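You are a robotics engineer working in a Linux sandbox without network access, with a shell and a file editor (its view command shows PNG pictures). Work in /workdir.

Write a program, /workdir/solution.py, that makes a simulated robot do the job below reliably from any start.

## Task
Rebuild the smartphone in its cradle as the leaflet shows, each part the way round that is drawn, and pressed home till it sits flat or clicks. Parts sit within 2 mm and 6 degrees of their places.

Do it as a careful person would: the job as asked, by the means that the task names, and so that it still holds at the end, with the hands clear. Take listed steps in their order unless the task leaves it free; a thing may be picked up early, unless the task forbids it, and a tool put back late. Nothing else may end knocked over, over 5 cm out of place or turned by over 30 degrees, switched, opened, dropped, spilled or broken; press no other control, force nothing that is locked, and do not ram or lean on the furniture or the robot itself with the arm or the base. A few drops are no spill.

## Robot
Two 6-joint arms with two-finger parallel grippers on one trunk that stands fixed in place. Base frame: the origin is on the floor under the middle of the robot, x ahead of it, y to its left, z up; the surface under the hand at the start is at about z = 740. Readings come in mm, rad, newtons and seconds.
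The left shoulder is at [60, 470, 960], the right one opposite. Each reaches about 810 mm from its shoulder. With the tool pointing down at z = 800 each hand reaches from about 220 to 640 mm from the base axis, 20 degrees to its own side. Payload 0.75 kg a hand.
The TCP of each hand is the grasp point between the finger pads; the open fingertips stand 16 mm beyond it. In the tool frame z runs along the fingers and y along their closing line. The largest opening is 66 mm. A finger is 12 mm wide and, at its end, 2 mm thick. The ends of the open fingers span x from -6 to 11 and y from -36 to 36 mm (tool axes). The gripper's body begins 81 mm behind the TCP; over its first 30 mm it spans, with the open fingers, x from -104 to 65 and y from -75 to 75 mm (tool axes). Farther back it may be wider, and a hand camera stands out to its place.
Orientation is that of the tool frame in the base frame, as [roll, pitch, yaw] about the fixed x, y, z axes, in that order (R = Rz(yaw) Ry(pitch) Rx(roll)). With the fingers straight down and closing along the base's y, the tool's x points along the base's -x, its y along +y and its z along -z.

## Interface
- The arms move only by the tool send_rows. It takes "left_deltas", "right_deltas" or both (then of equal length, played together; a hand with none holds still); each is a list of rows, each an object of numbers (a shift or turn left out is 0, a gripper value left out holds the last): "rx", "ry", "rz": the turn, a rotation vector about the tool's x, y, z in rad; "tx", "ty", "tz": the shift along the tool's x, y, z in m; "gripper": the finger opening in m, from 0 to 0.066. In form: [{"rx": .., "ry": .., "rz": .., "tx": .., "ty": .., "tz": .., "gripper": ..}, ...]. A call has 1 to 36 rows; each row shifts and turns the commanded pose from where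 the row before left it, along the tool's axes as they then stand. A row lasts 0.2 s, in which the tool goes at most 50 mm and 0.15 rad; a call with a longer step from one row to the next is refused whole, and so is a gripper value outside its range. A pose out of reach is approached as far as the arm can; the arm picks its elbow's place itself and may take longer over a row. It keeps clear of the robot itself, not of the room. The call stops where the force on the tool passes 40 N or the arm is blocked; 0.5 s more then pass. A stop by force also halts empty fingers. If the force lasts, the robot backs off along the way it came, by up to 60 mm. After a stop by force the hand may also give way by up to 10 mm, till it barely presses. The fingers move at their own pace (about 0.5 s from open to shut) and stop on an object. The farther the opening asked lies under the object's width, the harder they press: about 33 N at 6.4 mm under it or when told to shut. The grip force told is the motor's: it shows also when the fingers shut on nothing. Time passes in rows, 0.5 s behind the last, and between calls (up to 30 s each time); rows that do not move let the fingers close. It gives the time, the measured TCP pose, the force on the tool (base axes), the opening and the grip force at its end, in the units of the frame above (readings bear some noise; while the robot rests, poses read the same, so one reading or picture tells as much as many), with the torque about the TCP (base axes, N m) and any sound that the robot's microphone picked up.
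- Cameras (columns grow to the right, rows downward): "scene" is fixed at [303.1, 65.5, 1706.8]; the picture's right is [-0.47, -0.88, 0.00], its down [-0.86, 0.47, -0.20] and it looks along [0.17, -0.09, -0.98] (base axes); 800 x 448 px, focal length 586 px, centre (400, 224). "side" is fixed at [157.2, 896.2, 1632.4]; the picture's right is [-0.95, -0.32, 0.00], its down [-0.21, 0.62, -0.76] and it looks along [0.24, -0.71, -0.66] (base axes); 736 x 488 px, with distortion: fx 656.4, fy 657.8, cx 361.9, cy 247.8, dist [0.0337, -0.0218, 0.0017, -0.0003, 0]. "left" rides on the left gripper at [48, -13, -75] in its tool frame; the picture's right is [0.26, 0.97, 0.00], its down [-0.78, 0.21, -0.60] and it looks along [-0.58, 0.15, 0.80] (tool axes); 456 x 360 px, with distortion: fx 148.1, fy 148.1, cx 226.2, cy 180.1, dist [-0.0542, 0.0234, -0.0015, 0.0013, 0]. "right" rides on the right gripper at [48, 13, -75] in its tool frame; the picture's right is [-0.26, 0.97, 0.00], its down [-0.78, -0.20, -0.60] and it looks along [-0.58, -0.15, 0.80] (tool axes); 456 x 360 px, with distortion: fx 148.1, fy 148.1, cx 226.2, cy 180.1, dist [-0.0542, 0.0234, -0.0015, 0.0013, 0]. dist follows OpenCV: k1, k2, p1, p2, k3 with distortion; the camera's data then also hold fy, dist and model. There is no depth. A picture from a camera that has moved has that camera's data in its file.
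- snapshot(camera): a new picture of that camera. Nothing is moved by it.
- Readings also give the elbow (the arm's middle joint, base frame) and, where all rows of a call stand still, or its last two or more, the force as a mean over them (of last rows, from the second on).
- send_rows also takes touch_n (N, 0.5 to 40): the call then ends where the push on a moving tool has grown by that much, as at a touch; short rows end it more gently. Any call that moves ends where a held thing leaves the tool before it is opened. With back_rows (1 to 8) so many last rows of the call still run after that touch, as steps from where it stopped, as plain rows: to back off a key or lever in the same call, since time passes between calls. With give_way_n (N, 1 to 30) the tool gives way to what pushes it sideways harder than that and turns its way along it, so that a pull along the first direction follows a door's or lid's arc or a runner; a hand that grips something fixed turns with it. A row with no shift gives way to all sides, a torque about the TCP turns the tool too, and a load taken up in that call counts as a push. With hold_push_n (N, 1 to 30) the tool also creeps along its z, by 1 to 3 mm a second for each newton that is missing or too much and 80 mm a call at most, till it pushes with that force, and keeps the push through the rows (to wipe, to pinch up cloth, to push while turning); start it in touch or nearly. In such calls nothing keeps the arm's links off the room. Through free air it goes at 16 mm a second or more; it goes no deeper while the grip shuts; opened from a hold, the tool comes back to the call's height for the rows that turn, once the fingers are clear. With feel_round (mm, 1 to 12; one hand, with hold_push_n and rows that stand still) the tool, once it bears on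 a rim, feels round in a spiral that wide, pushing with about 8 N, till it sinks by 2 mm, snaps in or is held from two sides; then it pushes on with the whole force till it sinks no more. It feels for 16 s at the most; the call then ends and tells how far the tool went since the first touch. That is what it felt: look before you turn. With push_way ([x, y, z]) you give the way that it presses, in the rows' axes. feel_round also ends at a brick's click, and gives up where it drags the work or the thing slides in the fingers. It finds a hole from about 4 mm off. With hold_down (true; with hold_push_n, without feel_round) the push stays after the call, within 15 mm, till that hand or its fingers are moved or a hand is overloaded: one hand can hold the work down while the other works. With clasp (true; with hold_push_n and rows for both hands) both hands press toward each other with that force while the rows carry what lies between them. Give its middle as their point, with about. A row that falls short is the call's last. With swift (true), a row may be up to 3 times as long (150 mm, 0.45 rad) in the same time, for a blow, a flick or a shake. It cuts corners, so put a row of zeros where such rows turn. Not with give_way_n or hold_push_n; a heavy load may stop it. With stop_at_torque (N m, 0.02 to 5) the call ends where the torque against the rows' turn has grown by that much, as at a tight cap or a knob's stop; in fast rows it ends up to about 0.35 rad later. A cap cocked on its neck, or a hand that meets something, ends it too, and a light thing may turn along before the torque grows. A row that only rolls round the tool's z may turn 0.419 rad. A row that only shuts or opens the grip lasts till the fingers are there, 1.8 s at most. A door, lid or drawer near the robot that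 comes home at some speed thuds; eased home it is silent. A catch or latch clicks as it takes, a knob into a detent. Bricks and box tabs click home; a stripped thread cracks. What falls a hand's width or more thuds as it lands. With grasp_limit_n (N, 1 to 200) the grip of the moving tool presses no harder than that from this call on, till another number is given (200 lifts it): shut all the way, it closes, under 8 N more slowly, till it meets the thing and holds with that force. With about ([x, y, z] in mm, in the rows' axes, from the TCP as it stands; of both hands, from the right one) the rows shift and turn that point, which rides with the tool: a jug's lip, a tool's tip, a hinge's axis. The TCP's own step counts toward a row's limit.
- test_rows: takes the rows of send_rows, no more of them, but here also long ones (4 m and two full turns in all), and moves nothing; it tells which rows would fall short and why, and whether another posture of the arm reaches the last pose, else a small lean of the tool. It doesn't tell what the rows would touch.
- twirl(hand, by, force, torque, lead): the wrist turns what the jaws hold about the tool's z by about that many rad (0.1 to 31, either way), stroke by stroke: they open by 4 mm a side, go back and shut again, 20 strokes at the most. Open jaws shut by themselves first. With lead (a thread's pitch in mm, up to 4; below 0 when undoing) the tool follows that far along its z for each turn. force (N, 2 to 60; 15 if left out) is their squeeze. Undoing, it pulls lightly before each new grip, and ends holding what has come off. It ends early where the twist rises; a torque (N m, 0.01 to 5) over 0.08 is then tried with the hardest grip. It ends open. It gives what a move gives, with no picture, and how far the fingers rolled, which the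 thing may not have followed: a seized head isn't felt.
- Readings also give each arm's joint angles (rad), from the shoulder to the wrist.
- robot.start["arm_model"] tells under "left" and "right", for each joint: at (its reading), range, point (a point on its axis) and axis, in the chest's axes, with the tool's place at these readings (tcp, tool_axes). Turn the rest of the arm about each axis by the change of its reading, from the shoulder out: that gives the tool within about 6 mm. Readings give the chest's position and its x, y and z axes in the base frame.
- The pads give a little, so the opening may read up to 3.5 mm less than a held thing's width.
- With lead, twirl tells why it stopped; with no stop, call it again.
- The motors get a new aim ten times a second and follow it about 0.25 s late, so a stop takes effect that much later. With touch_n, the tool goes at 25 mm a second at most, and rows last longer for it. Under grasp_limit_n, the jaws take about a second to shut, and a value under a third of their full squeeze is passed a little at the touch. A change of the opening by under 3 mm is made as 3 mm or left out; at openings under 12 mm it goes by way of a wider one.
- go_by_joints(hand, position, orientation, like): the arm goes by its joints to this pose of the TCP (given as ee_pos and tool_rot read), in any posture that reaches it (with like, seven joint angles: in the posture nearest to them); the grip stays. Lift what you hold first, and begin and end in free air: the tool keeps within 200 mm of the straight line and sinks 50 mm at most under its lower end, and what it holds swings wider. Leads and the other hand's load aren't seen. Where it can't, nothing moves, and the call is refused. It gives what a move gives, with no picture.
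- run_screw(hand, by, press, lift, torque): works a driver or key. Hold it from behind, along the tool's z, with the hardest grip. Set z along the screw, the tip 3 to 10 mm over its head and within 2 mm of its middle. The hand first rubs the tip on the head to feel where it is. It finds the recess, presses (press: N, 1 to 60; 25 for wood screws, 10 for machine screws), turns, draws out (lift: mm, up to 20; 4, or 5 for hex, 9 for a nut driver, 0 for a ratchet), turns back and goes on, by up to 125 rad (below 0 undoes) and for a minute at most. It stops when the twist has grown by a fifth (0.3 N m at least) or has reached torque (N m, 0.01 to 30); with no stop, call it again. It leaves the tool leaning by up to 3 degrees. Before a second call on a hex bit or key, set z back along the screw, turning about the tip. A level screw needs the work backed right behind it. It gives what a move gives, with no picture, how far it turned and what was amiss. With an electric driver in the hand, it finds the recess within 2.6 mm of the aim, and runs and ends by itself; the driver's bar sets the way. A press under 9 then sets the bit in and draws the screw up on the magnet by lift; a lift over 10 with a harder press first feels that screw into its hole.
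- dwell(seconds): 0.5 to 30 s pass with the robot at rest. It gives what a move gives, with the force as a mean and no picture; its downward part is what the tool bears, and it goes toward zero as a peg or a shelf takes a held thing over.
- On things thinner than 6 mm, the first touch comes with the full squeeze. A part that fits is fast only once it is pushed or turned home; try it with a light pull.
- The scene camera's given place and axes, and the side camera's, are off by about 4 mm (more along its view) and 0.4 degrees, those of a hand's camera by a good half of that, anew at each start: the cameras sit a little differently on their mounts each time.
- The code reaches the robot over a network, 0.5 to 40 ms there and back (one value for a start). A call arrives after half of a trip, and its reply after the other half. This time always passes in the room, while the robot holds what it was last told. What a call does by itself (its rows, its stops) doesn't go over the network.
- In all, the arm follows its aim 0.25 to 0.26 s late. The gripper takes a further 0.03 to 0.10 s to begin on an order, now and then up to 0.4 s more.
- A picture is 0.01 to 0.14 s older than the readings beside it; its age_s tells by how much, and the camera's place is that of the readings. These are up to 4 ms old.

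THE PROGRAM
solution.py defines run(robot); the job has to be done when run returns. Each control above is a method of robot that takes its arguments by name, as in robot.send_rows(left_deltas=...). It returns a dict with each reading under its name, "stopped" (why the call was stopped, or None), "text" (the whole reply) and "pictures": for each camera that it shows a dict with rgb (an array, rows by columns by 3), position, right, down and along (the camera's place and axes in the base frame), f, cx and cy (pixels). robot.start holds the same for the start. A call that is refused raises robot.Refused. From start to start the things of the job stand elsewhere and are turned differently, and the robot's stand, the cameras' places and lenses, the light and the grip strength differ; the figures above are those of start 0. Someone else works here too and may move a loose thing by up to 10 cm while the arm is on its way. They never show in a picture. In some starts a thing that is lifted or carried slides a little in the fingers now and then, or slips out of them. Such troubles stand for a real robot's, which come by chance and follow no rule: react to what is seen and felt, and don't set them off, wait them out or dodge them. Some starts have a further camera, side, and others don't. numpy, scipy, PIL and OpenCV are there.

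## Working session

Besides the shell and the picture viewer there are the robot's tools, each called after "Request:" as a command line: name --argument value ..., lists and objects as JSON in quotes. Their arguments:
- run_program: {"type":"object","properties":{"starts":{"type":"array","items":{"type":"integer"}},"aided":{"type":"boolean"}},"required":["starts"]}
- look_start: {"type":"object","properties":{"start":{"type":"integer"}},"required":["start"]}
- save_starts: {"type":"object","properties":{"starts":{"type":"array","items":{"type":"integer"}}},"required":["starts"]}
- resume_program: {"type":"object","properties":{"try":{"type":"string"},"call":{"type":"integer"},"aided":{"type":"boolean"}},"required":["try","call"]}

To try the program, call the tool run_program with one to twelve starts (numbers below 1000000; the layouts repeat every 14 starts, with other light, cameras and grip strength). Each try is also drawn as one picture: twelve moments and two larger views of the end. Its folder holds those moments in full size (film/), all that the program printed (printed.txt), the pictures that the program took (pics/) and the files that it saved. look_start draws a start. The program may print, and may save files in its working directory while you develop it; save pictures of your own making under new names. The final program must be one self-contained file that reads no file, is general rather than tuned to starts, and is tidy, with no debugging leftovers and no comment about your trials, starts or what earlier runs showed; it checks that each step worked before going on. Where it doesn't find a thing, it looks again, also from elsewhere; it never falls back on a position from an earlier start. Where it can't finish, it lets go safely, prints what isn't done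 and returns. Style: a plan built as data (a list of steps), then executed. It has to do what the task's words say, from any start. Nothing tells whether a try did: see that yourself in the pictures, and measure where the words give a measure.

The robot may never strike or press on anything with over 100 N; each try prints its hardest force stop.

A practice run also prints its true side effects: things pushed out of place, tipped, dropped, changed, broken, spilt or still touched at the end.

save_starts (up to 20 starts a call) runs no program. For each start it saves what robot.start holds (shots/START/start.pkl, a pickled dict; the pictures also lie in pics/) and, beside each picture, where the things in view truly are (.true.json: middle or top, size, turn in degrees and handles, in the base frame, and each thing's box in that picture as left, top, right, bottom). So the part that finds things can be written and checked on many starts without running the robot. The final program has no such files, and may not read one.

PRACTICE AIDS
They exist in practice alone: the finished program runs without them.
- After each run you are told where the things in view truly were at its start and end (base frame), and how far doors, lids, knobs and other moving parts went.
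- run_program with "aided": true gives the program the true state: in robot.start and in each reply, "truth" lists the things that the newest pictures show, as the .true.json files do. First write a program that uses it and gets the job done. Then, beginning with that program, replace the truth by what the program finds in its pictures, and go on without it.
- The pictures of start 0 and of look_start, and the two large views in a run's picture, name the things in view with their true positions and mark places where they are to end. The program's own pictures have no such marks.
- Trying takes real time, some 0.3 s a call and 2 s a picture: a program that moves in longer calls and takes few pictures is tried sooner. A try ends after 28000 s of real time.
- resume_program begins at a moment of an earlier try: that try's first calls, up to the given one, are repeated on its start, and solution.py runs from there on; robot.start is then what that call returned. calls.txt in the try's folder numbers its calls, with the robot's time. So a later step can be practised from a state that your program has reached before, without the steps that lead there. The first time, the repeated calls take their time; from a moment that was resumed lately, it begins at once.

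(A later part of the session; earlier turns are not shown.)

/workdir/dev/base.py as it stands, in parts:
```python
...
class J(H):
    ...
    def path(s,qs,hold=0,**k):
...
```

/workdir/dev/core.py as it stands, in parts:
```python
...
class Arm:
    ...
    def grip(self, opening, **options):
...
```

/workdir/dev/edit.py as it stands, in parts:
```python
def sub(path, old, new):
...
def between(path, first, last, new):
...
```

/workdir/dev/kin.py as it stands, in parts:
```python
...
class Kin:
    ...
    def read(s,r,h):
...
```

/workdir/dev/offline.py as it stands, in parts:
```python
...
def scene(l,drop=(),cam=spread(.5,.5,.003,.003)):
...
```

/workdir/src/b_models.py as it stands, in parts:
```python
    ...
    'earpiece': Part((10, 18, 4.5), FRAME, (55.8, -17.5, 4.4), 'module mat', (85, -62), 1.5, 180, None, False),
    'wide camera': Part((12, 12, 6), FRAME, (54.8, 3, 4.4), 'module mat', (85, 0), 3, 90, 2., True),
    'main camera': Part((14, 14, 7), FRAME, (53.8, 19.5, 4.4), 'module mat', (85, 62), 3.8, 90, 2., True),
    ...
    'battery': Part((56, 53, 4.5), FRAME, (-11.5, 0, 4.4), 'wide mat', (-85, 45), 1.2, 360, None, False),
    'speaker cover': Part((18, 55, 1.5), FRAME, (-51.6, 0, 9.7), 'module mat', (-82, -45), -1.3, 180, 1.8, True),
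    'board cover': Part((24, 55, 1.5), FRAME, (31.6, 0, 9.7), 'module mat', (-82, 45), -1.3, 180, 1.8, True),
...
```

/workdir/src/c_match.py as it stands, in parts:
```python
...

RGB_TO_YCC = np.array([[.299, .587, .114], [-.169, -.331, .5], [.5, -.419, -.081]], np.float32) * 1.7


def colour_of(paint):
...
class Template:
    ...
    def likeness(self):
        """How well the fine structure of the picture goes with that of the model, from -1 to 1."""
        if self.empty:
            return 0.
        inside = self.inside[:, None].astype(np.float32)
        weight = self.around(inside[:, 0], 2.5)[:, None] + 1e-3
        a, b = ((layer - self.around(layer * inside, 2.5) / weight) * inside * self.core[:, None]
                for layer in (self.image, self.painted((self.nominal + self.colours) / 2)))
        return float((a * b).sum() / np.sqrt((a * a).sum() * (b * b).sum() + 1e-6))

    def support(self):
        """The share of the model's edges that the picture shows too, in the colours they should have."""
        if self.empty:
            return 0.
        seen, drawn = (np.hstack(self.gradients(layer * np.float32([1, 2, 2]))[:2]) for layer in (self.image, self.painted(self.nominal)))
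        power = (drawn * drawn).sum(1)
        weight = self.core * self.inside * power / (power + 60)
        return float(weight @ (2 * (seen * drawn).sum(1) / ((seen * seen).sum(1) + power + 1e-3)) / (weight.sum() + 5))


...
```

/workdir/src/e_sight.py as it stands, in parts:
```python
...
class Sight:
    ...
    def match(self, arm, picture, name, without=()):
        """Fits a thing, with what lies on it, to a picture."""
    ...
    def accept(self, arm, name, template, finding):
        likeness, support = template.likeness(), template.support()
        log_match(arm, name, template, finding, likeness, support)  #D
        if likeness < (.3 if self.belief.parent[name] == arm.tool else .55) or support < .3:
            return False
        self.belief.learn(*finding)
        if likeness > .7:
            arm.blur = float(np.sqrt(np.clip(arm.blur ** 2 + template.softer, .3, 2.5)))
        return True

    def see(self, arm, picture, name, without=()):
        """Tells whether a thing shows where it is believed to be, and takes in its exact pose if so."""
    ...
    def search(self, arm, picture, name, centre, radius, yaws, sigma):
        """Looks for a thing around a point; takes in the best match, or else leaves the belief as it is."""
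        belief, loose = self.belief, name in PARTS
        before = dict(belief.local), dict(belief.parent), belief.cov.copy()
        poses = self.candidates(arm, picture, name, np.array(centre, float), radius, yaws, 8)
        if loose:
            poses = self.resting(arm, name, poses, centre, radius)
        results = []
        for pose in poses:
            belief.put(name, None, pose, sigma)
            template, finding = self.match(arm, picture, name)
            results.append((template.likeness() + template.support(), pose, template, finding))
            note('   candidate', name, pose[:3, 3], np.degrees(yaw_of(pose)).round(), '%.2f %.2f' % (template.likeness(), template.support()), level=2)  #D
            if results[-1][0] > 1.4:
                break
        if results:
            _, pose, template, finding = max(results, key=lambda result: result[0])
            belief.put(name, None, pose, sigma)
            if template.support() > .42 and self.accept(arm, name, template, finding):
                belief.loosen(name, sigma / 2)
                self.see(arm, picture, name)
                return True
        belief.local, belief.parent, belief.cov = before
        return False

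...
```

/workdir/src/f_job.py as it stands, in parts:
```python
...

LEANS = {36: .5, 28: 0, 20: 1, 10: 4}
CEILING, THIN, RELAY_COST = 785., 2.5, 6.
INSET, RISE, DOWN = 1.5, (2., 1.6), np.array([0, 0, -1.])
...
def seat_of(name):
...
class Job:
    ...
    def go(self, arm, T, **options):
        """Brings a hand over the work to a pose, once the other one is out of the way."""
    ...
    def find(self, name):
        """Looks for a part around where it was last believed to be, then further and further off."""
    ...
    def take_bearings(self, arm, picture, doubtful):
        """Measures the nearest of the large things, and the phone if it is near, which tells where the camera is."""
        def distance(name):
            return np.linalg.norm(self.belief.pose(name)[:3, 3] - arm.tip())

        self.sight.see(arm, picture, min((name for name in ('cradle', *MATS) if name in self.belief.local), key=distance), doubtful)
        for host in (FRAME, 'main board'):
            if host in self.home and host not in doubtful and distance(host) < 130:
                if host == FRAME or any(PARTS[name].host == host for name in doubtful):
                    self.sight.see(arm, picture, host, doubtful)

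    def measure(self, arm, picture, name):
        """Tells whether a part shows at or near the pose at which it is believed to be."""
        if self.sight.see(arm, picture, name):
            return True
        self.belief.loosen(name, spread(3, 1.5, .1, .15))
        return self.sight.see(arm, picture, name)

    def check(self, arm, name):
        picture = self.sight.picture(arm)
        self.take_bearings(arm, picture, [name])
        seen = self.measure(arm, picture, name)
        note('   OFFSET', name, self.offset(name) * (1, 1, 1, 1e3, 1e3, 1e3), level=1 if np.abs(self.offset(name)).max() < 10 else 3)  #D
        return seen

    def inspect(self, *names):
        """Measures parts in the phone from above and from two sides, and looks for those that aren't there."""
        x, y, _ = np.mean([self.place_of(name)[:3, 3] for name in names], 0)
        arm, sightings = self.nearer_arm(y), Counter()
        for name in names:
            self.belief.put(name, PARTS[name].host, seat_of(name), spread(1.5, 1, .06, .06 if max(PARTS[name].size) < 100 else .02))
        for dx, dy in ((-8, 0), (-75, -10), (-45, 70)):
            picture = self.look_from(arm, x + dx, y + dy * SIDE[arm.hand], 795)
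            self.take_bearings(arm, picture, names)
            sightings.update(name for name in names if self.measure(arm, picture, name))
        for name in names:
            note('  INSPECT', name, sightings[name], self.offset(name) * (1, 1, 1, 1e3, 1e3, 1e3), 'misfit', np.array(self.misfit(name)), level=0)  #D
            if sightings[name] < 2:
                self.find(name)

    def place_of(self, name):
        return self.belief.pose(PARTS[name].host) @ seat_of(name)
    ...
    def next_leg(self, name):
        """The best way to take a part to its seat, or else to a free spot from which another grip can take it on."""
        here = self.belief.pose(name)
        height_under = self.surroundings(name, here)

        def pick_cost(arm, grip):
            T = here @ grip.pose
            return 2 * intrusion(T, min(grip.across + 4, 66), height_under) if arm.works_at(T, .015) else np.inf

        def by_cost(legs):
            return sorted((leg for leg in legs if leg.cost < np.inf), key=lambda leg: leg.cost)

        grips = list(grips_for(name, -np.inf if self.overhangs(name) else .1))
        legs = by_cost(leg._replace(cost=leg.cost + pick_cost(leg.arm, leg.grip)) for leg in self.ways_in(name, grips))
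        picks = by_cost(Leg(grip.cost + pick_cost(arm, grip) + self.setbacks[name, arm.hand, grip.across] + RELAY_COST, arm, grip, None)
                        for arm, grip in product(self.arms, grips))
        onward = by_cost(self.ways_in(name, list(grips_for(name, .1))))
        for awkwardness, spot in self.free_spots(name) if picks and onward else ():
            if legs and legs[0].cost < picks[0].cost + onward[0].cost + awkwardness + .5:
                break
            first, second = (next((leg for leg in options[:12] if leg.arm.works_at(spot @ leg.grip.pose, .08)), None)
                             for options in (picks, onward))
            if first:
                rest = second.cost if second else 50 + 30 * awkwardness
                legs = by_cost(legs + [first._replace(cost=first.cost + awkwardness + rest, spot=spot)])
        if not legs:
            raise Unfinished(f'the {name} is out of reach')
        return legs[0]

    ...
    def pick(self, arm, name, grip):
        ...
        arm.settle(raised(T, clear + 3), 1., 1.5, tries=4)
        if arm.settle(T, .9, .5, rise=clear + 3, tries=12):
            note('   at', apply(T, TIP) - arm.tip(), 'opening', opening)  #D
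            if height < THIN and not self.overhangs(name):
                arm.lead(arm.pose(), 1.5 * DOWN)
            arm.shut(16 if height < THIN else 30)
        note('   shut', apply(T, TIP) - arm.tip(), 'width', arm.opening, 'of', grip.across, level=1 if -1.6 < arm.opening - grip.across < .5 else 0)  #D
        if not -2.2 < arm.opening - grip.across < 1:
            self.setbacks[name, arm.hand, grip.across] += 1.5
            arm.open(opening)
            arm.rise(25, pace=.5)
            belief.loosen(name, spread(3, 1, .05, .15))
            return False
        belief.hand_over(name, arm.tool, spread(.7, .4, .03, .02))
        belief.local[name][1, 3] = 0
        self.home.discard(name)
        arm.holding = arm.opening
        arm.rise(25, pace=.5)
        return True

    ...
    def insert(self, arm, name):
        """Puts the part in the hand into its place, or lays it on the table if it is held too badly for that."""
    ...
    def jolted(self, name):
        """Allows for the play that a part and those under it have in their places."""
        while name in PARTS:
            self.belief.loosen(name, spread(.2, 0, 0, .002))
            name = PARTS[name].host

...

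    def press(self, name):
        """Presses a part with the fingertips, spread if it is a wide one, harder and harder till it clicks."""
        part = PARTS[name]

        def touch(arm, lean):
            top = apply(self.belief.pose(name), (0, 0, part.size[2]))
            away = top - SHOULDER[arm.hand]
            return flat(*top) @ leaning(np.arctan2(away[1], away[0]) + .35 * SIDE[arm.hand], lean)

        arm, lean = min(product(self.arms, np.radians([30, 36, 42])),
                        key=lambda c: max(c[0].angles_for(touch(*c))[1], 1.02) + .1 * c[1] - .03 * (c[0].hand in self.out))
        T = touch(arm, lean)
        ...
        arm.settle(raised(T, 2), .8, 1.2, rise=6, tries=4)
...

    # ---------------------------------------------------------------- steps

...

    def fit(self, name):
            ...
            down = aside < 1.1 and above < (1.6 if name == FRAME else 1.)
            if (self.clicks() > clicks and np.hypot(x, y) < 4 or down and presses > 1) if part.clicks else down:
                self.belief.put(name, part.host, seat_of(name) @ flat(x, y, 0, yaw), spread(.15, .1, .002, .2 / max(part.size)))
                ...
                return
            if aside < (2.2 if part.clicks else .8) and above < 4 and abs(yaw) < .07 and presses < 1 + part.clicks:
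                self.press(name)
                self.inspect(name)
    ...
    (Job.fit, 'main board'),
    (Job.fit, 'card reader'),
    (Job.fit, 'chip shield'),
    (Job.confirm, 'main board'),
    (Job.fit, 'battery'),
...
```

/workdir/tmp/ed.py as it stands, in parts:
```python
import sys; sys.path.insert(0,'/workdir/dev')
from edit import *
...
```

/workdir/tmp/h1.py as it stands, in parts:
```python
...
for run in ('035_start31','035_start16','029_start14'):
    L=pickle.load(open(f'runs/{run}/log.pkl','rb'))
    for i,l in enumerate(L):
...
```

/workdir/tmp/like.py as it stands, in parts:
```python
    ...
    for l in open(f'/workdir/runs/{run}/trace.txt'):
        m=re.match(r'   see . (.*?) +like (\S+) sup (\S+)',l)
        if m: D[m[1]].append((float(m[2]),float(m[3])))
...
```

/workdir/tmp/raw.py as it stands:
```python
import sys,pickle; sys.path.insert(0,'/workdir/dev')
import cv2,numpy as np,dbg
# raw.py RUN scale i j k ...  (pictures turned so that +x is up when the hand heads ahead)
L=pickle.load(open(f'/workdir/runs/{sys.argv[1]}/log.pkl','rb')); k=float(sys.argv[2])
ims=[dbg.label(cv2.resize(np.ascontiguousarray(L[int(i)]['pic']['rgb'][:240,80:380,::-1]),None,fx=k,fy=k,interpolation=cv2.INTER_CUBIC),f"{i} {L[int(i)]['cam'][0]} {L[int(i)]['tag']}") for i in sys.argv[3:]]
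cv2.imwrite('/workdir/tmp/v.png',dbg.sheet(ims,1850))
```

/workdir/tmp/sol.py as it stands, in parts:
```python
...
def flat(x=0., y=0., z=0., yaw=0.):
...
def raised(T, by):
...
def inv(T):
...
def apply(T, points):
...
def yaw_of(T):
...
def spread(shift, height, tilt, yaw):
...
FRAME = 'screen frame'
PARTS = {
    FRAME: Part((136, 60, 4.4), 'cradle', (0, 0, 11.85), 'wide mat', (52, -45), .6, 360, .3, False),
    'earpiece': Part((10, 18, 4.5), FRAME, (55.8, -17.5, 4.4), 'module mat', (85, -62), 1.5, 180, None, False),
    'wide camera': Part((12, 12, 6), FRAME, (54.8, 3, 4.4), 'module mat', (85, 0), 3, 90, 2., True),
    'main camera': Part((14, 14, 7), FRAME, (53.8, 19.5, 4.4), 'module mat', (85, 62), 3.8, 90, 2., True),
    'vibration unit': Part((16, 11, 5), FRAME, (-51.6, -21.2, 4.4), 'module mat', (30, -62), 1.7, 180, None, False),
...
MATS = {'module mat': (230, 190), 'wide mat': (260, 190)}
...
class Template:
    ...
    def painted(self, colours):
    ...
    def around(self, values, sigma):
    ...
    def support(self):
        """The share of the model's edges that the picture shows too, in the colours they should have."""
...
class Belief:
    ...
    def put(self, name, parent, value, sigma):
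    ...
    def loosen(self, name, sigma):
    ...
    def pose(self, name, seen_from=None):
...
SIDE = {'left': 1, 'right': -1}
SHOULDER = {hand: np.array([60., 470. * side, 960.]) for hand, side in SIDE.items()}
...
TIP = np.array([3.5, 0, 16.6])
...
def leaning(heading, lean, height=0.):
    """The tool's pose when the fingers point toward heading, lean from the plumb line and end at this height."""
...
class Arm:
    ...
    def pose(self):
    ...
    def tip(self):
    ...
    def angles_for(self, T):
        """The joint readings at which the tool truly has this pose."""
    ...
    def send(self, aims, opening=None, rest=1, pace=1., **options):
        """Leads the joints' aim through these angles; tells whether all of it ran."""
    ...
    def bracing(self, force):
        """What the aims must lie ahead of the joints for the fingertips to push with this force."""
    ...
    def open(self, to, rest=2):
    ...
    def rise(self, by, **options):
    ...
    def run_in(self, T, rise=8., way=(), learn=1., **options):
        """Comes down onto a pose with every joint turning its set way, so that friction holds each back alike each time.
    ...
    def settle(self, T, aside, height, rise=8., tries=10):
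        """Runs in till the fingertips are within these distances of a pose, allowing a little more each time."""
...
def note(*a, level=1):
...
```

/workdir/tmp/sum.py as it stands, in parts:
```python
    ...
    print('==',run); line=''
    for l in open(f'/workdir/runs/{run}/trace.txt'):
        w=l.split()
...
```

```bash
cd /workdir && cat > tmp/pr.py <<'E'
import sys,re,glob
rows=[]
for f in sorted(g for a in sys.argv[1:] for g in glob.glob(f'/workdir/runs/{a}*/trace.txt')):
    last={}; pushes=[]
    for l in open(f):
        m=re.search(r'INSPECT (.*) (\d) \[(.*)\] misfit',l)
        if m: last[m[1]]=list(map(float,m[3].split()))
        m=re.search(r'push (\d+) \[(.*?)\] F',l)
        if m: pushes.append(list(map(float,m[2].split())))
        m=re.search(r'PRESSED (.*) (\d+) (\w+)',l)
        if m:
            o=last[m[1]]; p=pushes[min(1,len(pushes)-1)]
            rows.append((m[1],f"{f.split('/')[-2][:3]}_{f.split('/')[-2][9:]:3s} {m[2]:>2s}{'+' if m[3]=='True' else '-'} off {o[0]:5.1f} {o[1]:5.1f} {o[2]:4.1f} y{o[5]*.0573:3.0f} tip {-p[0]:5.1f} {-p[1]:5.1f}")); pushes=[]
for n in ('wide camera','main camera','charging socket','card reader','chip shield'):
    print(n); r=[b for a,b in rows if a==n]
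    for i in range(0,len(r),2): print('  ',' | '.join(r[i:i+2]))
E
python3 tmp/pr.py 035 036 030
```

```text
wide camera
   030_16  11+ off  -0.0  -0.2  0.7 y -0 tip  -1.0  -1.2 | 030_18  11+ off   0.2  -0.6  0.8 y -1 tip  -1.8   0.1
   030_23  11+ off   0.5   0.4  0.7 y -1 tip   1.0  -0.9 | 030_31  11+ off   0.3  -0.2  0.7 y -0 tip   0.6   0.2
   035_16  11+ off  -0.1  -0.2  1.0 y -0 tip  -0.4   0.5 | 035_18   6+ off   0.0  -0.1  1.3 y  1 tip  -0.5   0.4
   035_31  16+ off  -0.1  -0.4  1.1 y  0 tip  -0.6   1.5 | 036_16  11+ off   0.2  -0.3  1.0 y  0 tip  -0.8  -1.1
   036_18  11+ off  -0.3   0.1  1.2 y  2 tip  -0.8   0.7 | 036_20  27- off   0.2  -0.5  1.2 y  0 tip  -1.2  -0.3
   036_20  27- off   0.1  -0.6  1.4 y  1 tip  -3.9   0.9 | 036_21  27- off  -0.1   0.2  0.9 y -0 tip  -0.7  -1.2
   036_21  27- off   0.2  -0.4  1.2 y  1 tip  -1.8  -0.4 | 036_21  11+ off   0.3   0.1  0.8 y -0 tip  -1.2   0.4
   036_22  11+ off   0.0   0.1  1.1 y -0 tip  -1.1   0.5 | 036_23  11+ off  -0.1  -0.3  1.1 y -0 tip   1.0   0.8
main camera
   030_16  11+ off   0.3   0.5  0.2 y -1 tip   0.4   0.6 | 030_18  11+ off   0.3   0.0  0.7 y -1 tip  -0.6   1.5
   030_23  16+ off   0.3  -0.3  0.5 y -1 tip  -0.5   1.2 | 030_31  11+ off   0.4   0.2  0.5 y -2 tip  -0.0   0.3
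   035_16  27+ off   0.1   0.1  0.7 y -2 tip  -1.7   0.7 | 035_31  11+ off  -0.1  -0.3  1.0 y  2 tip  -1.6   0.5
   036_16  11+ off   0.2   0.1  0.6 y -3 tip   0.3  -1.3 | 036_18  11+ off  -0.2  -0.3  1.0 y  0 tip  -1.5   2.1
   036_20  11+ off   0.2   0.1  0.9 y  0 tip   0.4   0.5 | 036_21  27- off  -0.1  -0.3  1.0 y -1 tip  -1.7   0.6
   036_21  11+ off   0.3  -0.1  0.9 y -2 tip  -1.2   1.2 | 036_22  11+ off  -0.2   0.4  0.6 y -1 tip  -0.4  -1.1
   036_23  11+ off  -0.2  -0.2  0.7 y -0 tip   0.1   0.8
charging socket
   030_16  11+ off  -0.4   0.4  1.6 y -1 tip  -1.0  -0.1 | 030_18  16+ off   0.0   0.0  1.4 y -3 tip  -0.9   0.3
   030_23  11+ off   0.1  -0.3  1.6 y  1 tip  -1.0   0.8 | 030_31  16+ off  -0.6   0.0  1.6 y  1 tip   0.3   1.0
   035_16  16+ off   0.0  -0.1  1.3 y -1 tip  -0.5  -0.3 | 035_31  11+ off  -0.1   0.1  1.2 y  1 tip  -1.4   0.8
   036_16  22+ off  -0.3  -0.2  1.2 y  3 tip   0.1   0.5 | 036_18  16+ off   0.2   0.6  1.1 y  3 tip  -0.6  -1.2
   036_21  11+ off  -0.0  -0.3  1.1 y  1 tip   0.5   1.4 | 036_22  11+ off  -0.0   0.7  1.1 y  3 tip  -1.0   0.1
   036_23  11+ off  -0.1  -0.3  1.0 y -2 tip   0.4  -0.1
card reader
   030_16  27- off  -0.1   0.0  0.3 y  1 tip   0.4  -1.2 | 030_31   6+ off   0.0   0.6  1.8 y  1 tip   0.1   0.8
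   035_16   6+ off  -0.1   0.2  1.4 y -1 tip  -1.7  -1.3 | 035_31   6+ off  -0.1   0.3  1.4 y  2 tip  -0.3   0.5
   036_16   6+ off  -0.0   0.1  1.3 y -0 tip   0.6  -0.6 | 036_18   6+ off  -0.9   0.8  2.0 y  2 tip  -1.3  -1.3
   036_21   6+ off   0.0  -0.0  1.4 y  0 tip  -0.5  -0.1 | 036_22   6+ off  -0.1   0.1  1.4 y -0 tip  -0.2   0.2
   036_23   6+ off  -0.1   0.0  1.3 y -0 tip  -0.2   1.2
chip shield
   030_16  16+ off  -0.0  -0.9  1.0 y  2 tip  -0.8   0.3 | 030_31  11+ off   0.1  -0.1  1.9 y -0 tip  -0.2   0.2
   035_16  11+ off   0.1   0.1  0.5 y  1 tip  -1.2  -1.9 | 035_31  11+ off   0.2   0.1  1.4 y  0 tip  -0.6   0.8
   036_16  11+ off   0.1  -0.2  0.7 y -4 tip  -1.1   0.0 | 036_18  27- off  -0.5   0.7  1.8 y  2 tip  -1.6   0.9
   036_21  11+ off  -0.1   0.2  1.1 y -1 tip  -2.3   0.4 | 036_22  11+ off   0.1  -0.3  0.8 y  3 tip  -0.3  -2.1
```

```bash
cd /workdir && sed -n '/done main board/,/done card r/p' runs/036_start18/trace.txt | sed -n '/held card/,$p' | grep -v "see . cradle\|see . screen\|picture" | cut -c1-150 | sed 's/sag.*//; s/blur.*//'; sed -n '/done card reader/,/INSPECT main b/p' runs/035_start31/trace.txt | grep "see . main b\|HOVER\|PRESSED\|room\|INSPECT\|push" | cut -c1-130 | sed 's/blur.*//'
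```

```text
CK 382 held card reader t=575 truth [452.0, -253.0, 784.0] yaw -105.0 tilt 3 [782.0, 786.0]
   run t=578.7 miss [0.49 2.36 5.58] [ 7.49 -4.86  3.48] F [ -9.4 -11.2   2.8] 
   see r main board      like 0.92 sup 0.77 shift [-0.03  0.02 -0.02] [ 0.  0. -2.] chi 0.6 
   see r card reader     like 0.70 sup 0.62 shift [0.06 0.15 0.1 ] [-17. -20.  -1.] chi 0.5 
   OFFSET card reader [ -0.69  -2.67  14.48  15.23 -14.51  -1.14]
   run t=580.6 miss [ 1.13 -2.49  0.2 ] [1.92 0.56 2.42] F [-10.6 -12.3   2.4] 
   see r main board      like 0.94 sup 0.75 shift [-0.04  0.05 -0.01] [ 0.  0. -2.] chi 0.7 
   see r card reader     like 0.63 sup 0.59 shift [ 0.16 -0.1   0.09] [-29. -28.  11.] chi 0.6 
   OFFSET card reader [ -0.9    2.12  10.15   2.91 -29.59  11.07]
   run t=582.9 miss [-1.68  1.86 -0.42] [ 0.49 -2.34  4.74] F [-10.9 -12.8   2.6] 
   run t=584.5 miss [-1.62  1.61  0.45] [ 2.14 -1.24 -4.82] F [ -9.4 -12.9   2. ] 
   run t=586.0 miss [-1.08  1.32  0.19] [ 0.46 -3.24 -0.05] F [ -9.7 -11.4   2.3] 
   run t=587.5 miss [-0.61 -0.03  0.56] [ 0.49 -3.1  -5.7 ] F [ -9.6 -12.3   2.4] 
   run t=589.0 miss [ 0.18 -1.23 -0.03] [-5.08 -3.72  2.43] F [ -9.5 -12.    3.1] 
   run t=590.6 miss [-0.09 -0.25  0.12] [ 1.23  2.85 -3.33] F [ -9.7 -11.9   2.7] 
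  HOVER card reader 2 lift 0.0 [0.1  0.22 2.16] [34. -3.  3.]
   room 10
   run t=594.8 miss [ 0.03 -2.25  0.7 ] [-1.3  -1.51  5.69] F [-7.4 -9.1  2. ] 
   see r main board      like 0.59 sup 0.32 shift [-0.31  0.04 -0.02] [-0. -0.  0.] chi 1.3 
   see r card reader     like 0.97 sup 0.83 shift [-0.79  1.02  0.99] [ 18. -20.  26.] chi 1.4 
   run t=597.5 miss [-0.21  0.44 -3.98] [-2.85  1.8  -8.31] F [ -6.2 -11.1   2. ] 
   see r main board      like 0.63 sup 0.40 shift [-0.16  0.1  -0.08] [-0.  0.  1.] chi 1.2 
   see r card reader     like 0.98 sup 0.84 shift [-0.18 -0.09  0.85] [-6. 45. -1.] chi 1.3 
   run t=600.2 miss [1.53 0.67 1.02] [4.56 0.29 5.88] F [-5.8 -6.8  3.1] 
   see r main board      like 0.59 sup 0.36 shift [-0.14  0.09  0.01] [-0. -0.  1.] chi 1.1 
   see r card reader     like 0.98 sup 0.80 shift [-0.12  0.09  0.27] [6. 3. 4.] chi 1.2 
  INSPECT card reader 3 [-0.9   0.79  1.99 17.87 27.86 27.14] misfit [1.13 2.34]
CK 400 placed card reader t=600 truth [570.0, -18.0, 768.0] yaw -88.0 tilt 2 [766.0, 769.0]
   run t=603.1 miss [-1.25  1.34  1.94] [ 5.82 -4.94  1.65] F [-6.1 -8.3  3.3] 
   run t=604.7 miss [-0.09 -1.    1.38] [-8.21 -4.71  0.26] F [-6.2 -8.6  3.5] 
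   run t=606.2 miss [ 0.67 -0.05 -0.05] [-4.64  0.88 -1.78] F [-5.8 -7.4  3.3] 
   run t=607.8 miss [-0.17  0.79 -1.33] [ 2.69  4.59 -0.29] F [-6.7 -8.5  3.3] 
NEWS 608.9 ['heard: snap']
   push 6 [1.27 1.31 2.49] F [-2.6 -5.   8.1] aim1 1.027 True
  PRESSED card reader 6 True
   run t=613.6 miss [ 0.67 -0.55 -0.54] [-0.02 -1.49 -3.66] F [ -9.6 -12.6   2.5] 
   see r main board      like 0.66 sup 0.38 shift [-0.29  0.09 -0.  ] [-0. -0.  1.] chi 1.2 
   see r card reader     like 0.98 sup 0.84 shift [-0.59  1.5   0.41] [ 13. -15.  78.] chi 1.8 
   run t=616.2 miss [-0.9   0.73  0.39] [1.77 1.85 2.46] F [ -6.3 -10.5   1.5] 
   see r main board      like 0.64 sup 0.44 shift [-0.17  0.19 -0.08] [-1.  0.  2.] chi 1.6 
   see r card reader     like 0.98 sup 0.83 shift [-0.14 -0.06  0.34] [ 9. 34. -2.] chi 0.9 
   run t=619.0 miss [ 1.33 -1.   -1.33] [-4.91  0.7   4.  ] F [-6.3 -7.8  2.2] 
   see r main board      like 0.71 sup 0.41 shift [-0.12  0.11  0.01] [-1.  0.  2.] chi 1.1 
   see r card reader     like 0.98 sup 0.79 shift [-0.06  0.05  0.13] [-0.  4. -2.] chi 0.7 
  INSPECT card reader 3 [-0.59  1.23  0.81 21.49 22.6  70.81] misfit [1.75 1.16]
CK 413 done card reader t=619 truth [570.0, -18.0, 766.0] yaw -85.0 tilt 2 [765.0, 768.0]
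   room 10
   see l main board      like 0.92 sup 0.78 shift [-0.04  0.01 -0.02] [ 0.  0. -1.] chi 0.5 
   see l main board      like 0.91 sup 0.74 shift [-0.07  0.01 -0.01] [0. 0. 0.] chi 0.7 
  HOVER chip shield 0 lift 0.0 [-0.47  0.21  2.86] [ 1. -0.  5.]
   room 10
   see l main board      like 0.94 sup 0.76 shift [-0.58 -0.55  0.04] [-0. -0. -6.] chi 3.9 
   see l main board      like 0.95 sup 0.80 shift [ 0.15 -0.13  0.14] [ 0.  0. -2.] chi 1.9 
   see l main board      like 0.92 sup 0.79 shift [-0.08 -0.23  0.28] [-1. -0. -3.] chi 3.0 
  INSPECT chip shield 3 [  0.2    0.06   1.38 -22.75 -10.88   0.51] misfit [0.2  1.75]
   push 6 [-0.25 -0.18  0.94] F [-1.5  2.1  9. ] aim1 1.012 False
   push 11 [ 0.57 -0.79  2.11] F [ 0.5  0.7 14. ] aim1 1.028 True
  PRESSED chip shield 11 True
   see l main board      like 0.96 sup 0.81 shift [ 0.07 -0.19  0.03] [-0.  0. -4.] chi 1.6 
   see l main board      like 0.96 sup 0.83 shift [0.27 0.03 0.23] [-1.  0. -0.] chi 2.9 
   see l main board      like 0.94 sup 0.83 shift [-0.   -0.24  0.33] [-1. -0. -2.] chi 3.3 
  INSPECT chip shield 3 [  0.04   0.21   0.29 -21.4  -14.74  17.07] misfit [0.37 0.68]
   see l main board      like 0.95 sup 0.84 shift [-0.23 -0.64  0.71] [ 12.  14. -30.] chi 1.0 
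   see l main board      like 0.95 sup 0.84 shift [ 0.16 -0.04 -0.02] [-35. -11.  -2.] chi 2.3 
   see l main board      like 0.95 sup 0.85 shift [-0.13 -0.14  0.36] [1. 3. 1.] chi 2.1 
  INSPECT main board 3 [ -0.23  -0.74   0.9  -20.98   6.53 -30.98] misfit [1.14 1.53]
```

```bash
cd /workdir && sed -n '/done card reader/,$p' runs/036_start23/trace.txt | head -24 | cut -c1-150 | sed 's/sag.*q/q/; s/blur.*//'; python3 tmp/raw.py 036_start23 2 109 110 111
```

```text
CK 462 done card reader t=686 truth [571.0, 81.0, 766.0] yaw -90.0 tilt 0 [764.0, 767.0]
LEG chip shield left cost 0.5 heading -90 lean 36 tilt [0. 0.]
   run t=697.8 miss [0.74 1.49 0.81] [ 0.08 -0.5   6.32] F [-6.3  6.3  2.8] q [-0.8   1.05  0.88 -0.57  0.81 -2.05]
  picture 109 t=697.8
   see l module mat      like 0.83 sup 0.67 shift [-2.23 -1.08 -0.81] [-2.  4. -4.] chi 3.7 
   see l chip shield     like 0.40 sup 0.63 shift [ 0.17 -0.29 -0.04] [ 0. -0. -1.] chi 0.7 
   see l chip shield     like 0.41 sup 0.62 shift [ 0.11 -0.38 -1.14] [ 30. -23.  -4.] chi 0.8 
   OFFSET chip shield [-106.71 -169.32  -11.7     1.03   -1.23   58.94]
   run t=711.6 miss [ 1.94 -0.12 -1.05] [-0.76 -5.45  7.95] F [-3.6 -9.3  2.5] q [ 1.03  0.7   1.46 -0.8   0.75 -1.6 ]
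  picture 110 t=711.6
   see r module mat      like 0.83 sup 0.60 shift [-0.12 -0.04 -0.72] [-2.  0. -2.] chi 1.6 
     rough 0.494 [466.76 -59.04] 3.0
     rough 0.205 [464.21 -61.59] -87.0
     rough 0.194 [464.21 -60.74] 78.0
     rough 0.049 [465.06 -53.95] 78.0
     rough -0.064 [471.   -59.04] -57.0
     rough -0.066 [467.61 -66.68] 3.0
     rough -0.121 [ 458.27 -106.56] 78.0
     rough -0.143 [ 443.85 -158.32] -12.0
   candidate chip shield [466.6  -59.12 752.93] 3.0 0.88 0.82
   see r chip shield     like 0.88 sup 0.82 shift [-0.74 -0.12  1.58] [ -2. -10.   1.] chi 0.7 
   see r chip shield     like 0.88 sup 0.82 shift [-0.08 -0.03  0.44] [-4. -7.  0.] chi 0.3 
FOUND chip shield [465.83 -59.3  754.93  -0.32  -0.97   3.14]
LEG chip shield left cost 0.0 heading -90 lean 28 tilt [0. 0.]
```

View /workdir/tmp/v.png

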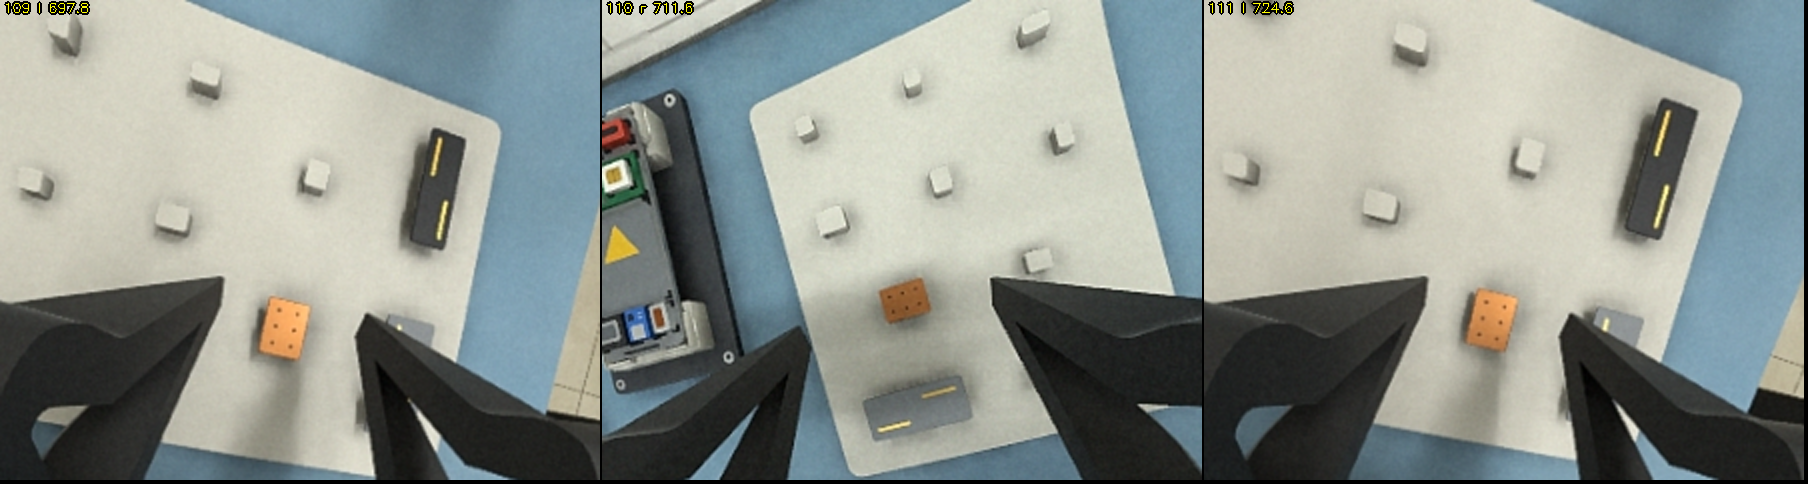

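```bash
cd /workdir && cat > tmp/a1.py <<'E'
import sys; sys.path.insert(0,'/workdir/dev')
from offline import *
def like(t,share,boost):
    inside = t.inside[:, None].astype(np.float32)
    weight = t.around(inside[:, 0], 2.5)[:, None] + 1e-3
    a, b = ((layer - t.around(layer * inside, 2.5) / weight) * inside * t.core[:, None]*np.float32([1,boost,boost])
            for layer in (t.image, t.painted((1-share)*t.nominal + share*t.colours)))
    return float((a * b).sum() / np.sqrt((a * a).sum() * (b * b).sum() + 1e-6))
def feats(s,arm,pic,n):
    t,f=s.match(arm,pic,n)
    if t.empty or t.core.sum()<100: return None
    return [like(t,.5,1),like(t,.5,2),like(t,.8,2),like(t,1,2),t.support()]
rng=np.random.default_rng(0); rows=[]
for run in sys.argv[1:]:
    L=pickle.load(open(f'runs/{run}/log.pkl','rb')); txt=open(f'runs/{run}/trace.txt').read(); seen={}
    import re
    for blk in re.split(r'  picture ',txt)[1:]:
        i=int(blk.split()[0]); seen[i]=[(m[1],float(m[2]),float(m[3])) for m in re.finditer(r'see . (.*?) +like (\S+) sup (\S+)',blk)]
    for i,l in enumerate(L):
        if i<4 or i not in seen or 'rough' in '': continue
        for n,a,b in {x[0]:x for x in seen[i]}.values():
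            if n in PARTS and n in l['poses'] and (n!=FRAME or i%6==0) and b>.46:
                s,arm,pic=scene(l); s.belief.loosen(n,spread(1.5,1,.06,.06 if max(PARTS[n].size)<100 else .02)); f=feats(s,arm,pic,n)
                if f and f[4]>.35: rows.append(('pos',run,i,n,f))
        if FRAME in l['parents'] and l['parents'][FRAME]=='cradle' and any(x[0]==FRAME for x in seen[i]) and i%2:
            out=[n for n in PARTS if l['parents'].get(n,'x') in MATS and l['parents'].get(PARTS[n].host) in (FRAME,'cradle')]
            for n in rng.permutation(out)[:2]:
                n=str(n); s,arm,pic=scene(l); s.belief.put(n,PARTS[n].host,seat_of(n),spread(3,1.5,.1,.15)); f=feats(s,arm,pic,n)
                if f: rows.append(('empty',run,i,n,f))
pickle.dump(rows,open(f'tmp/acc_{sys.argv[1]}.pkl','wb'))
E
(python3 tmp/a1.py 036_start23 036_start20 035_start31 &  sleep 3; python3 tmp/a1.py 036_start16 036_start21 036_start18; wait); python3 - <<'E'
import pickle,glob,numpy as np
np.set_printoptions(precision=2,suppress=True)
R=[r for f in glob.glob('/workdir/tmp/acc_*.pkl') for r in pickle.load(open(f,'rb'))]
P=[r for r in R if r[0]=='pos']; N=[r for r in R if r[0]!='pos']; print(len(P),len(N))
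p=np.array([r[4] for r in P]); n=np.array([r[4] for r in N])
print('pos pct',np.percentile(p,[0,.5,1,2,5],axis=0),sep='\n'); print('neg',np.percentile(n,[100,99.5,99,98,95],axis=0),sep='\n')
for r in sorted(P,key=lambda r:r[4][2]+r[4][4])[:12]: print(r[:4],np.array(r[4]))
for r in sorted(N,key=lambda r:-r[4][2]-r[4][4])[:12]: print(r[:4],np.array(r[4]))
E
```

```text
943 444
pos pct
[[0.38 0.66 0.69 0.7  0.46]
 [0.4  0.69 0.77 0.78 0.51]
 [0.42 0.7  0.78 0.79 0.54]
 [0.56 0.73 0.79 0.82 0.58]
 [0.76 0.8  0.84 0.85 0.63]]
neg
[[0.95 0.94 0.95 0.95 0.67]
 [0.88 0.87 0.9  0.92 0.65]
 [0.86 0.84 0.88 0.9  0.64]
 [0.82 0.82 0.85 0.87 0.57]
 [0.79 0.74 0.8  0.83 0.49]]
('pos', '036_start16', 124, 'battery') [0.72 0.76 0.78 0.79 0.46]
('pos', '036_start23', 98, 'card reader') [0.42 0.66 0.74 0.76 0.52]
('pos', '036_start18', 73, 'charging socket') [0.68 0.68 0.69 0.7  0.61]
('pos', '035_start31', 94, 'card reader') [0.39 0.67 0.8  0.82 0.53]
('pos', '036_start16', 53, 'vibration unit') [0.76 0.78 0.79 0.78 0.55]
('pos', '036_start21', 106, 'card reader') [0.42 0.68 0.76 0.78 0.58]
('pos', '036_start16', 149, 'board cover') [0.68 0.76 0.8  0.82 0.55]
('pos', '036_start18', 104, 'main board') [0.83 0.79 0.8  0.8  0.56]
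('pos', '036_start18', 58, 'vibration unit') [0.73 0.75 0.86 0.9  0.51]
('pos', '035_start31', 159, 'board cover') [0.8  0.85 0.88 0.89 0.51]
('pos', '035_start31', 144, 'speaker cover') [0.83 0.86 0.88 0.89 0.51]
('pos', '036_start18', 94, 'card reader') [0.63 0.75 0.82 0.84 0.59]
('empty', '035_start31', 91, 'speaker cover') [0.86 0.84 0.86 0.86 0.66]
('empty', '036_start21', 99, 'board cover') [0.85 0.84 0.84 0.83 0.67]
('empty', '035_start31', 33, 'battery') [0.95 0.94 0.95 0.95 0.52]
('empty', '035_start31', 117, 'speaker cover') [0.81 0.79 0.8  0.81 0.65]
('empty', '036_start21', 19, 'main board') [0.87 0.86 0.88 0.89 0.57]
('empty', '036_start20', 29, 'main board') [0.88 0.88 0.92 0.94 0.51]
('empty', '036_start23', 49, 'speaker cover') [0.82 0.79 0.81 0.82 0.62]
('empty', '035_start31', 55, 'speaker cover') [0.76 0.76 0.77 0.78 0.65]
('empty', '036_start21', 129, 'speaker cover') [0.79 0.76 0.76 0.76 0.65]
('empty', '036_start18', 103, 'speaker cover') [0.82 0.8  0.82 0.83 0.59]
('empty', '036_start20', 37, 'battery') [0.89 0.87 0.89 0.9  0.48]
('empty', '036_start21', 57, 'battery') [0.82 0.81 0.87 0.89 0.48]
```

```bash
cd /workdir && python3 - <<'E'
import pickle,glob,numpy as np,collections
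R=[r for f in glob.glob('/workdir/tmp/acc_*.pkl') for r in pickle.load(open(f,'rb'))]
N=[r for r in R if r[0]!='pos']; c=collections.Counter(r[3] for r in N); b=collections.Counter(r[3] for r in N if r[4][2]>.65 and r[4][4]>.45)
print({k:(b[k],v) for k,v in c.items()})
E
cat > tmp/ed.py <<'E'
import sys; sys.path.insert(0,'/workdir/dev')
from edit import *
sub('c_match.py', '''* inside * self.core[:, None]
                for layer in (self.image, self.painted((self.nominal + self.colours) / 2)))''', '''* inside * self.core[:, None] * HUE_WEIGHTS
                for layer in (self.image, self.painted(.2 * self.nominal + .8 * self.colours)))''')
sub('c_match.py', "layer * np.float32([1, 2, 2])", "layer * HUE_WEIGHTS")
sub('c_match.py', "np.float32) * 1.7\n", "np.float32) * 1.7\nHUE_WEIGHTS = np.float32([1, 2, 2])\n")
sub('e_sight.py', "        if likeness < (.3 if self.belief.parent[name] == arm.tool else .55) or support < .3:", "        if likeness < .62 or support < (.45 if name in PARTS else .3):")
sub('e_sight.py', "if likeness > .7:", "if likeness > .8:")
sub('e_sight.py', "results[-1][0] > 1.4", "results[-1][0] > 1.5")
sub('e_sight.py', "if template.support() > .42 and self.accept(", "if template.support() > .45 and self.accept(")
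between('f_job.py', "    def measure(self", "    def check(self", '''    def measure(self, arm, picture, name, without=()):
        """Tells whether a part shows at or near the pose at which it is believed to be."""
        if self.sight.see(arm, picture, name, without):
            return True
        cov = self.belief.cov.copy()
        self.belief.loosen(name, spread(3, 1.5, .1, .15))
        if self.sight.see(arm, picture, name, without):
            return True
        self.belief.cov = cov
        return False

''')
sub('f_job.py', "                    self.sight.see(arm, picture, host, doubtful)", "                    self.measure(arm, picture, host, doubtful)")
sub('f_job.py', "self.belief.loosen(name, spread(.2, 0, 0, .002))", "self.belief.loosen(name, spread(.2, 0, 0, .002) if name == FRAME else spread(.6, .3, .01, .015))")
sub('f_job.py', '''                self.find(name)
                return False
            if np.abs(untwist''', '''                self.setbacks[name, arm.hand, grip.across] += 1
                self.find(name)
                return False
            if np.abs(untwist''')
between('f_job.py', "    def press(self, name):", "    # ---------------------------------------------------------------- steps", '''    def press(self, name, hardest):
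        """Presses a part with the fingertips, spread if it is a wide one, harder and harder till it clicks."""
        part = PARTS[name]

        def touch(arm, lean):
            top = apply(self.belief.pose(name), (0, 0, part.size[2]))
            away = top - SHOULDER[arm.hand]
            return flat(*top, np.arctan2(away[1], away[0]) + .35 * SIDE[arm.hand]) @ flat(x=1) @ leaning(0, lean)

        arm, lean = min(product(self.arms, np.radians([30, 36, 42])),
                        key=lambda c: max(c[0].angles_for(touch(*c))[1], 1.02) + .1 * c[1] - .03 * (c[0].hand in self.out))
        T, clicks = touch(arm, lean), arm.clicks
        self.go(arm, raised(T, 10), opening=.4 * part.size[1] if part.size[1] > 50 else 0)
        arm.run_in(raised(T, 3), rise=6, learn=.7)
        arm.settle(raised(T, .8), .9, 1., rise=6, tries=8)
        touching, down = arm.aim, arm.bracing(.8 * DOWN + .23 * T[:3, 2])
        for force in range(7, hardest + 1, 5):
            ran = arm.send([touching + force * down], rest=2)
            note(f'   push {force}', apply(T, TIP) - arm.tip(), 'F', arm.force, 'aim1 %.3f' % arm.aim[1], arm.clicks > clicks)  #D
            if arm.clicks > clicks or not ran or np.hypot(*(apply(T, TIP) - arm.tip())[:2]) > min(part.size[:2]) / 4 + .08 * force:
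                break
        if ran:
            arm.send([touching], rest=0)
        arm.rise(16, pace=.5)
        note('  PRESSED', name, force, arm.clicks > clicks, level=0)  #D
        self.jolted(part.host)

''')
sub('f_job.py', '''presses < 1 + part.clicks:
                self.press(name)''', '''presses < (3 if part.clicks else 1):
                self.press(name, 7 if not part.clicks else 32 if 'cover' in name else 17 + 5 * (presses > 1))''')
sub('f_job.py', "or down and presses > 1)", "or down and presses > 2)")
sub('f_job.py', "LEANS = {36: .5, 28: 0, 20: 1, 10: 4}", "LEANS = {44: 5, 36: .5, 28: 0, 20: 1, 10: 4}")
sub('f_job.py', "    (Job.fit, 'card reader'),\n", "    (Job.fit, 'card reader'),\n    (Job.confirm, 'main board'),\n")
sub('f_job.py', '''        legs = by_cost(leg._replace''', '''        levelled = inv(here) @ flat(*here[:3, 3], yaw_of(here))
        if levelled[2, 2] < np.cos(.03):
            grips += [grip._replace(pose=levelled @ grip.pose, cost=grip.cost + 1) for grip in grips]
        legs = by_cost(leg._replace''')
import re
s=open('/workdir/src/b_models.py').read()
s=s.replace(", 2., True)", ", 3., True)").replace("1.8, True)", "2.4, True)")
open('/workdir/src/b_models.py','w').write(s)
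E
python3 tmp/ed.py; python3 build.py debug v=-1
```

```text
{'loudspeaker': (1, 29), 'main board': (2, 46), 'vibration unit': (0, 18), 'board cover': (5, 100), 'wide camera': (0, 4), 'speaker cover': (18, 107), 'battery': (6, 89), 'charging socket': (2, 24), 'chip shield': (0, 12), 'main camera': (0, 9), 'card reader': (0, 5), 'earpiece': (0, 1)}
```

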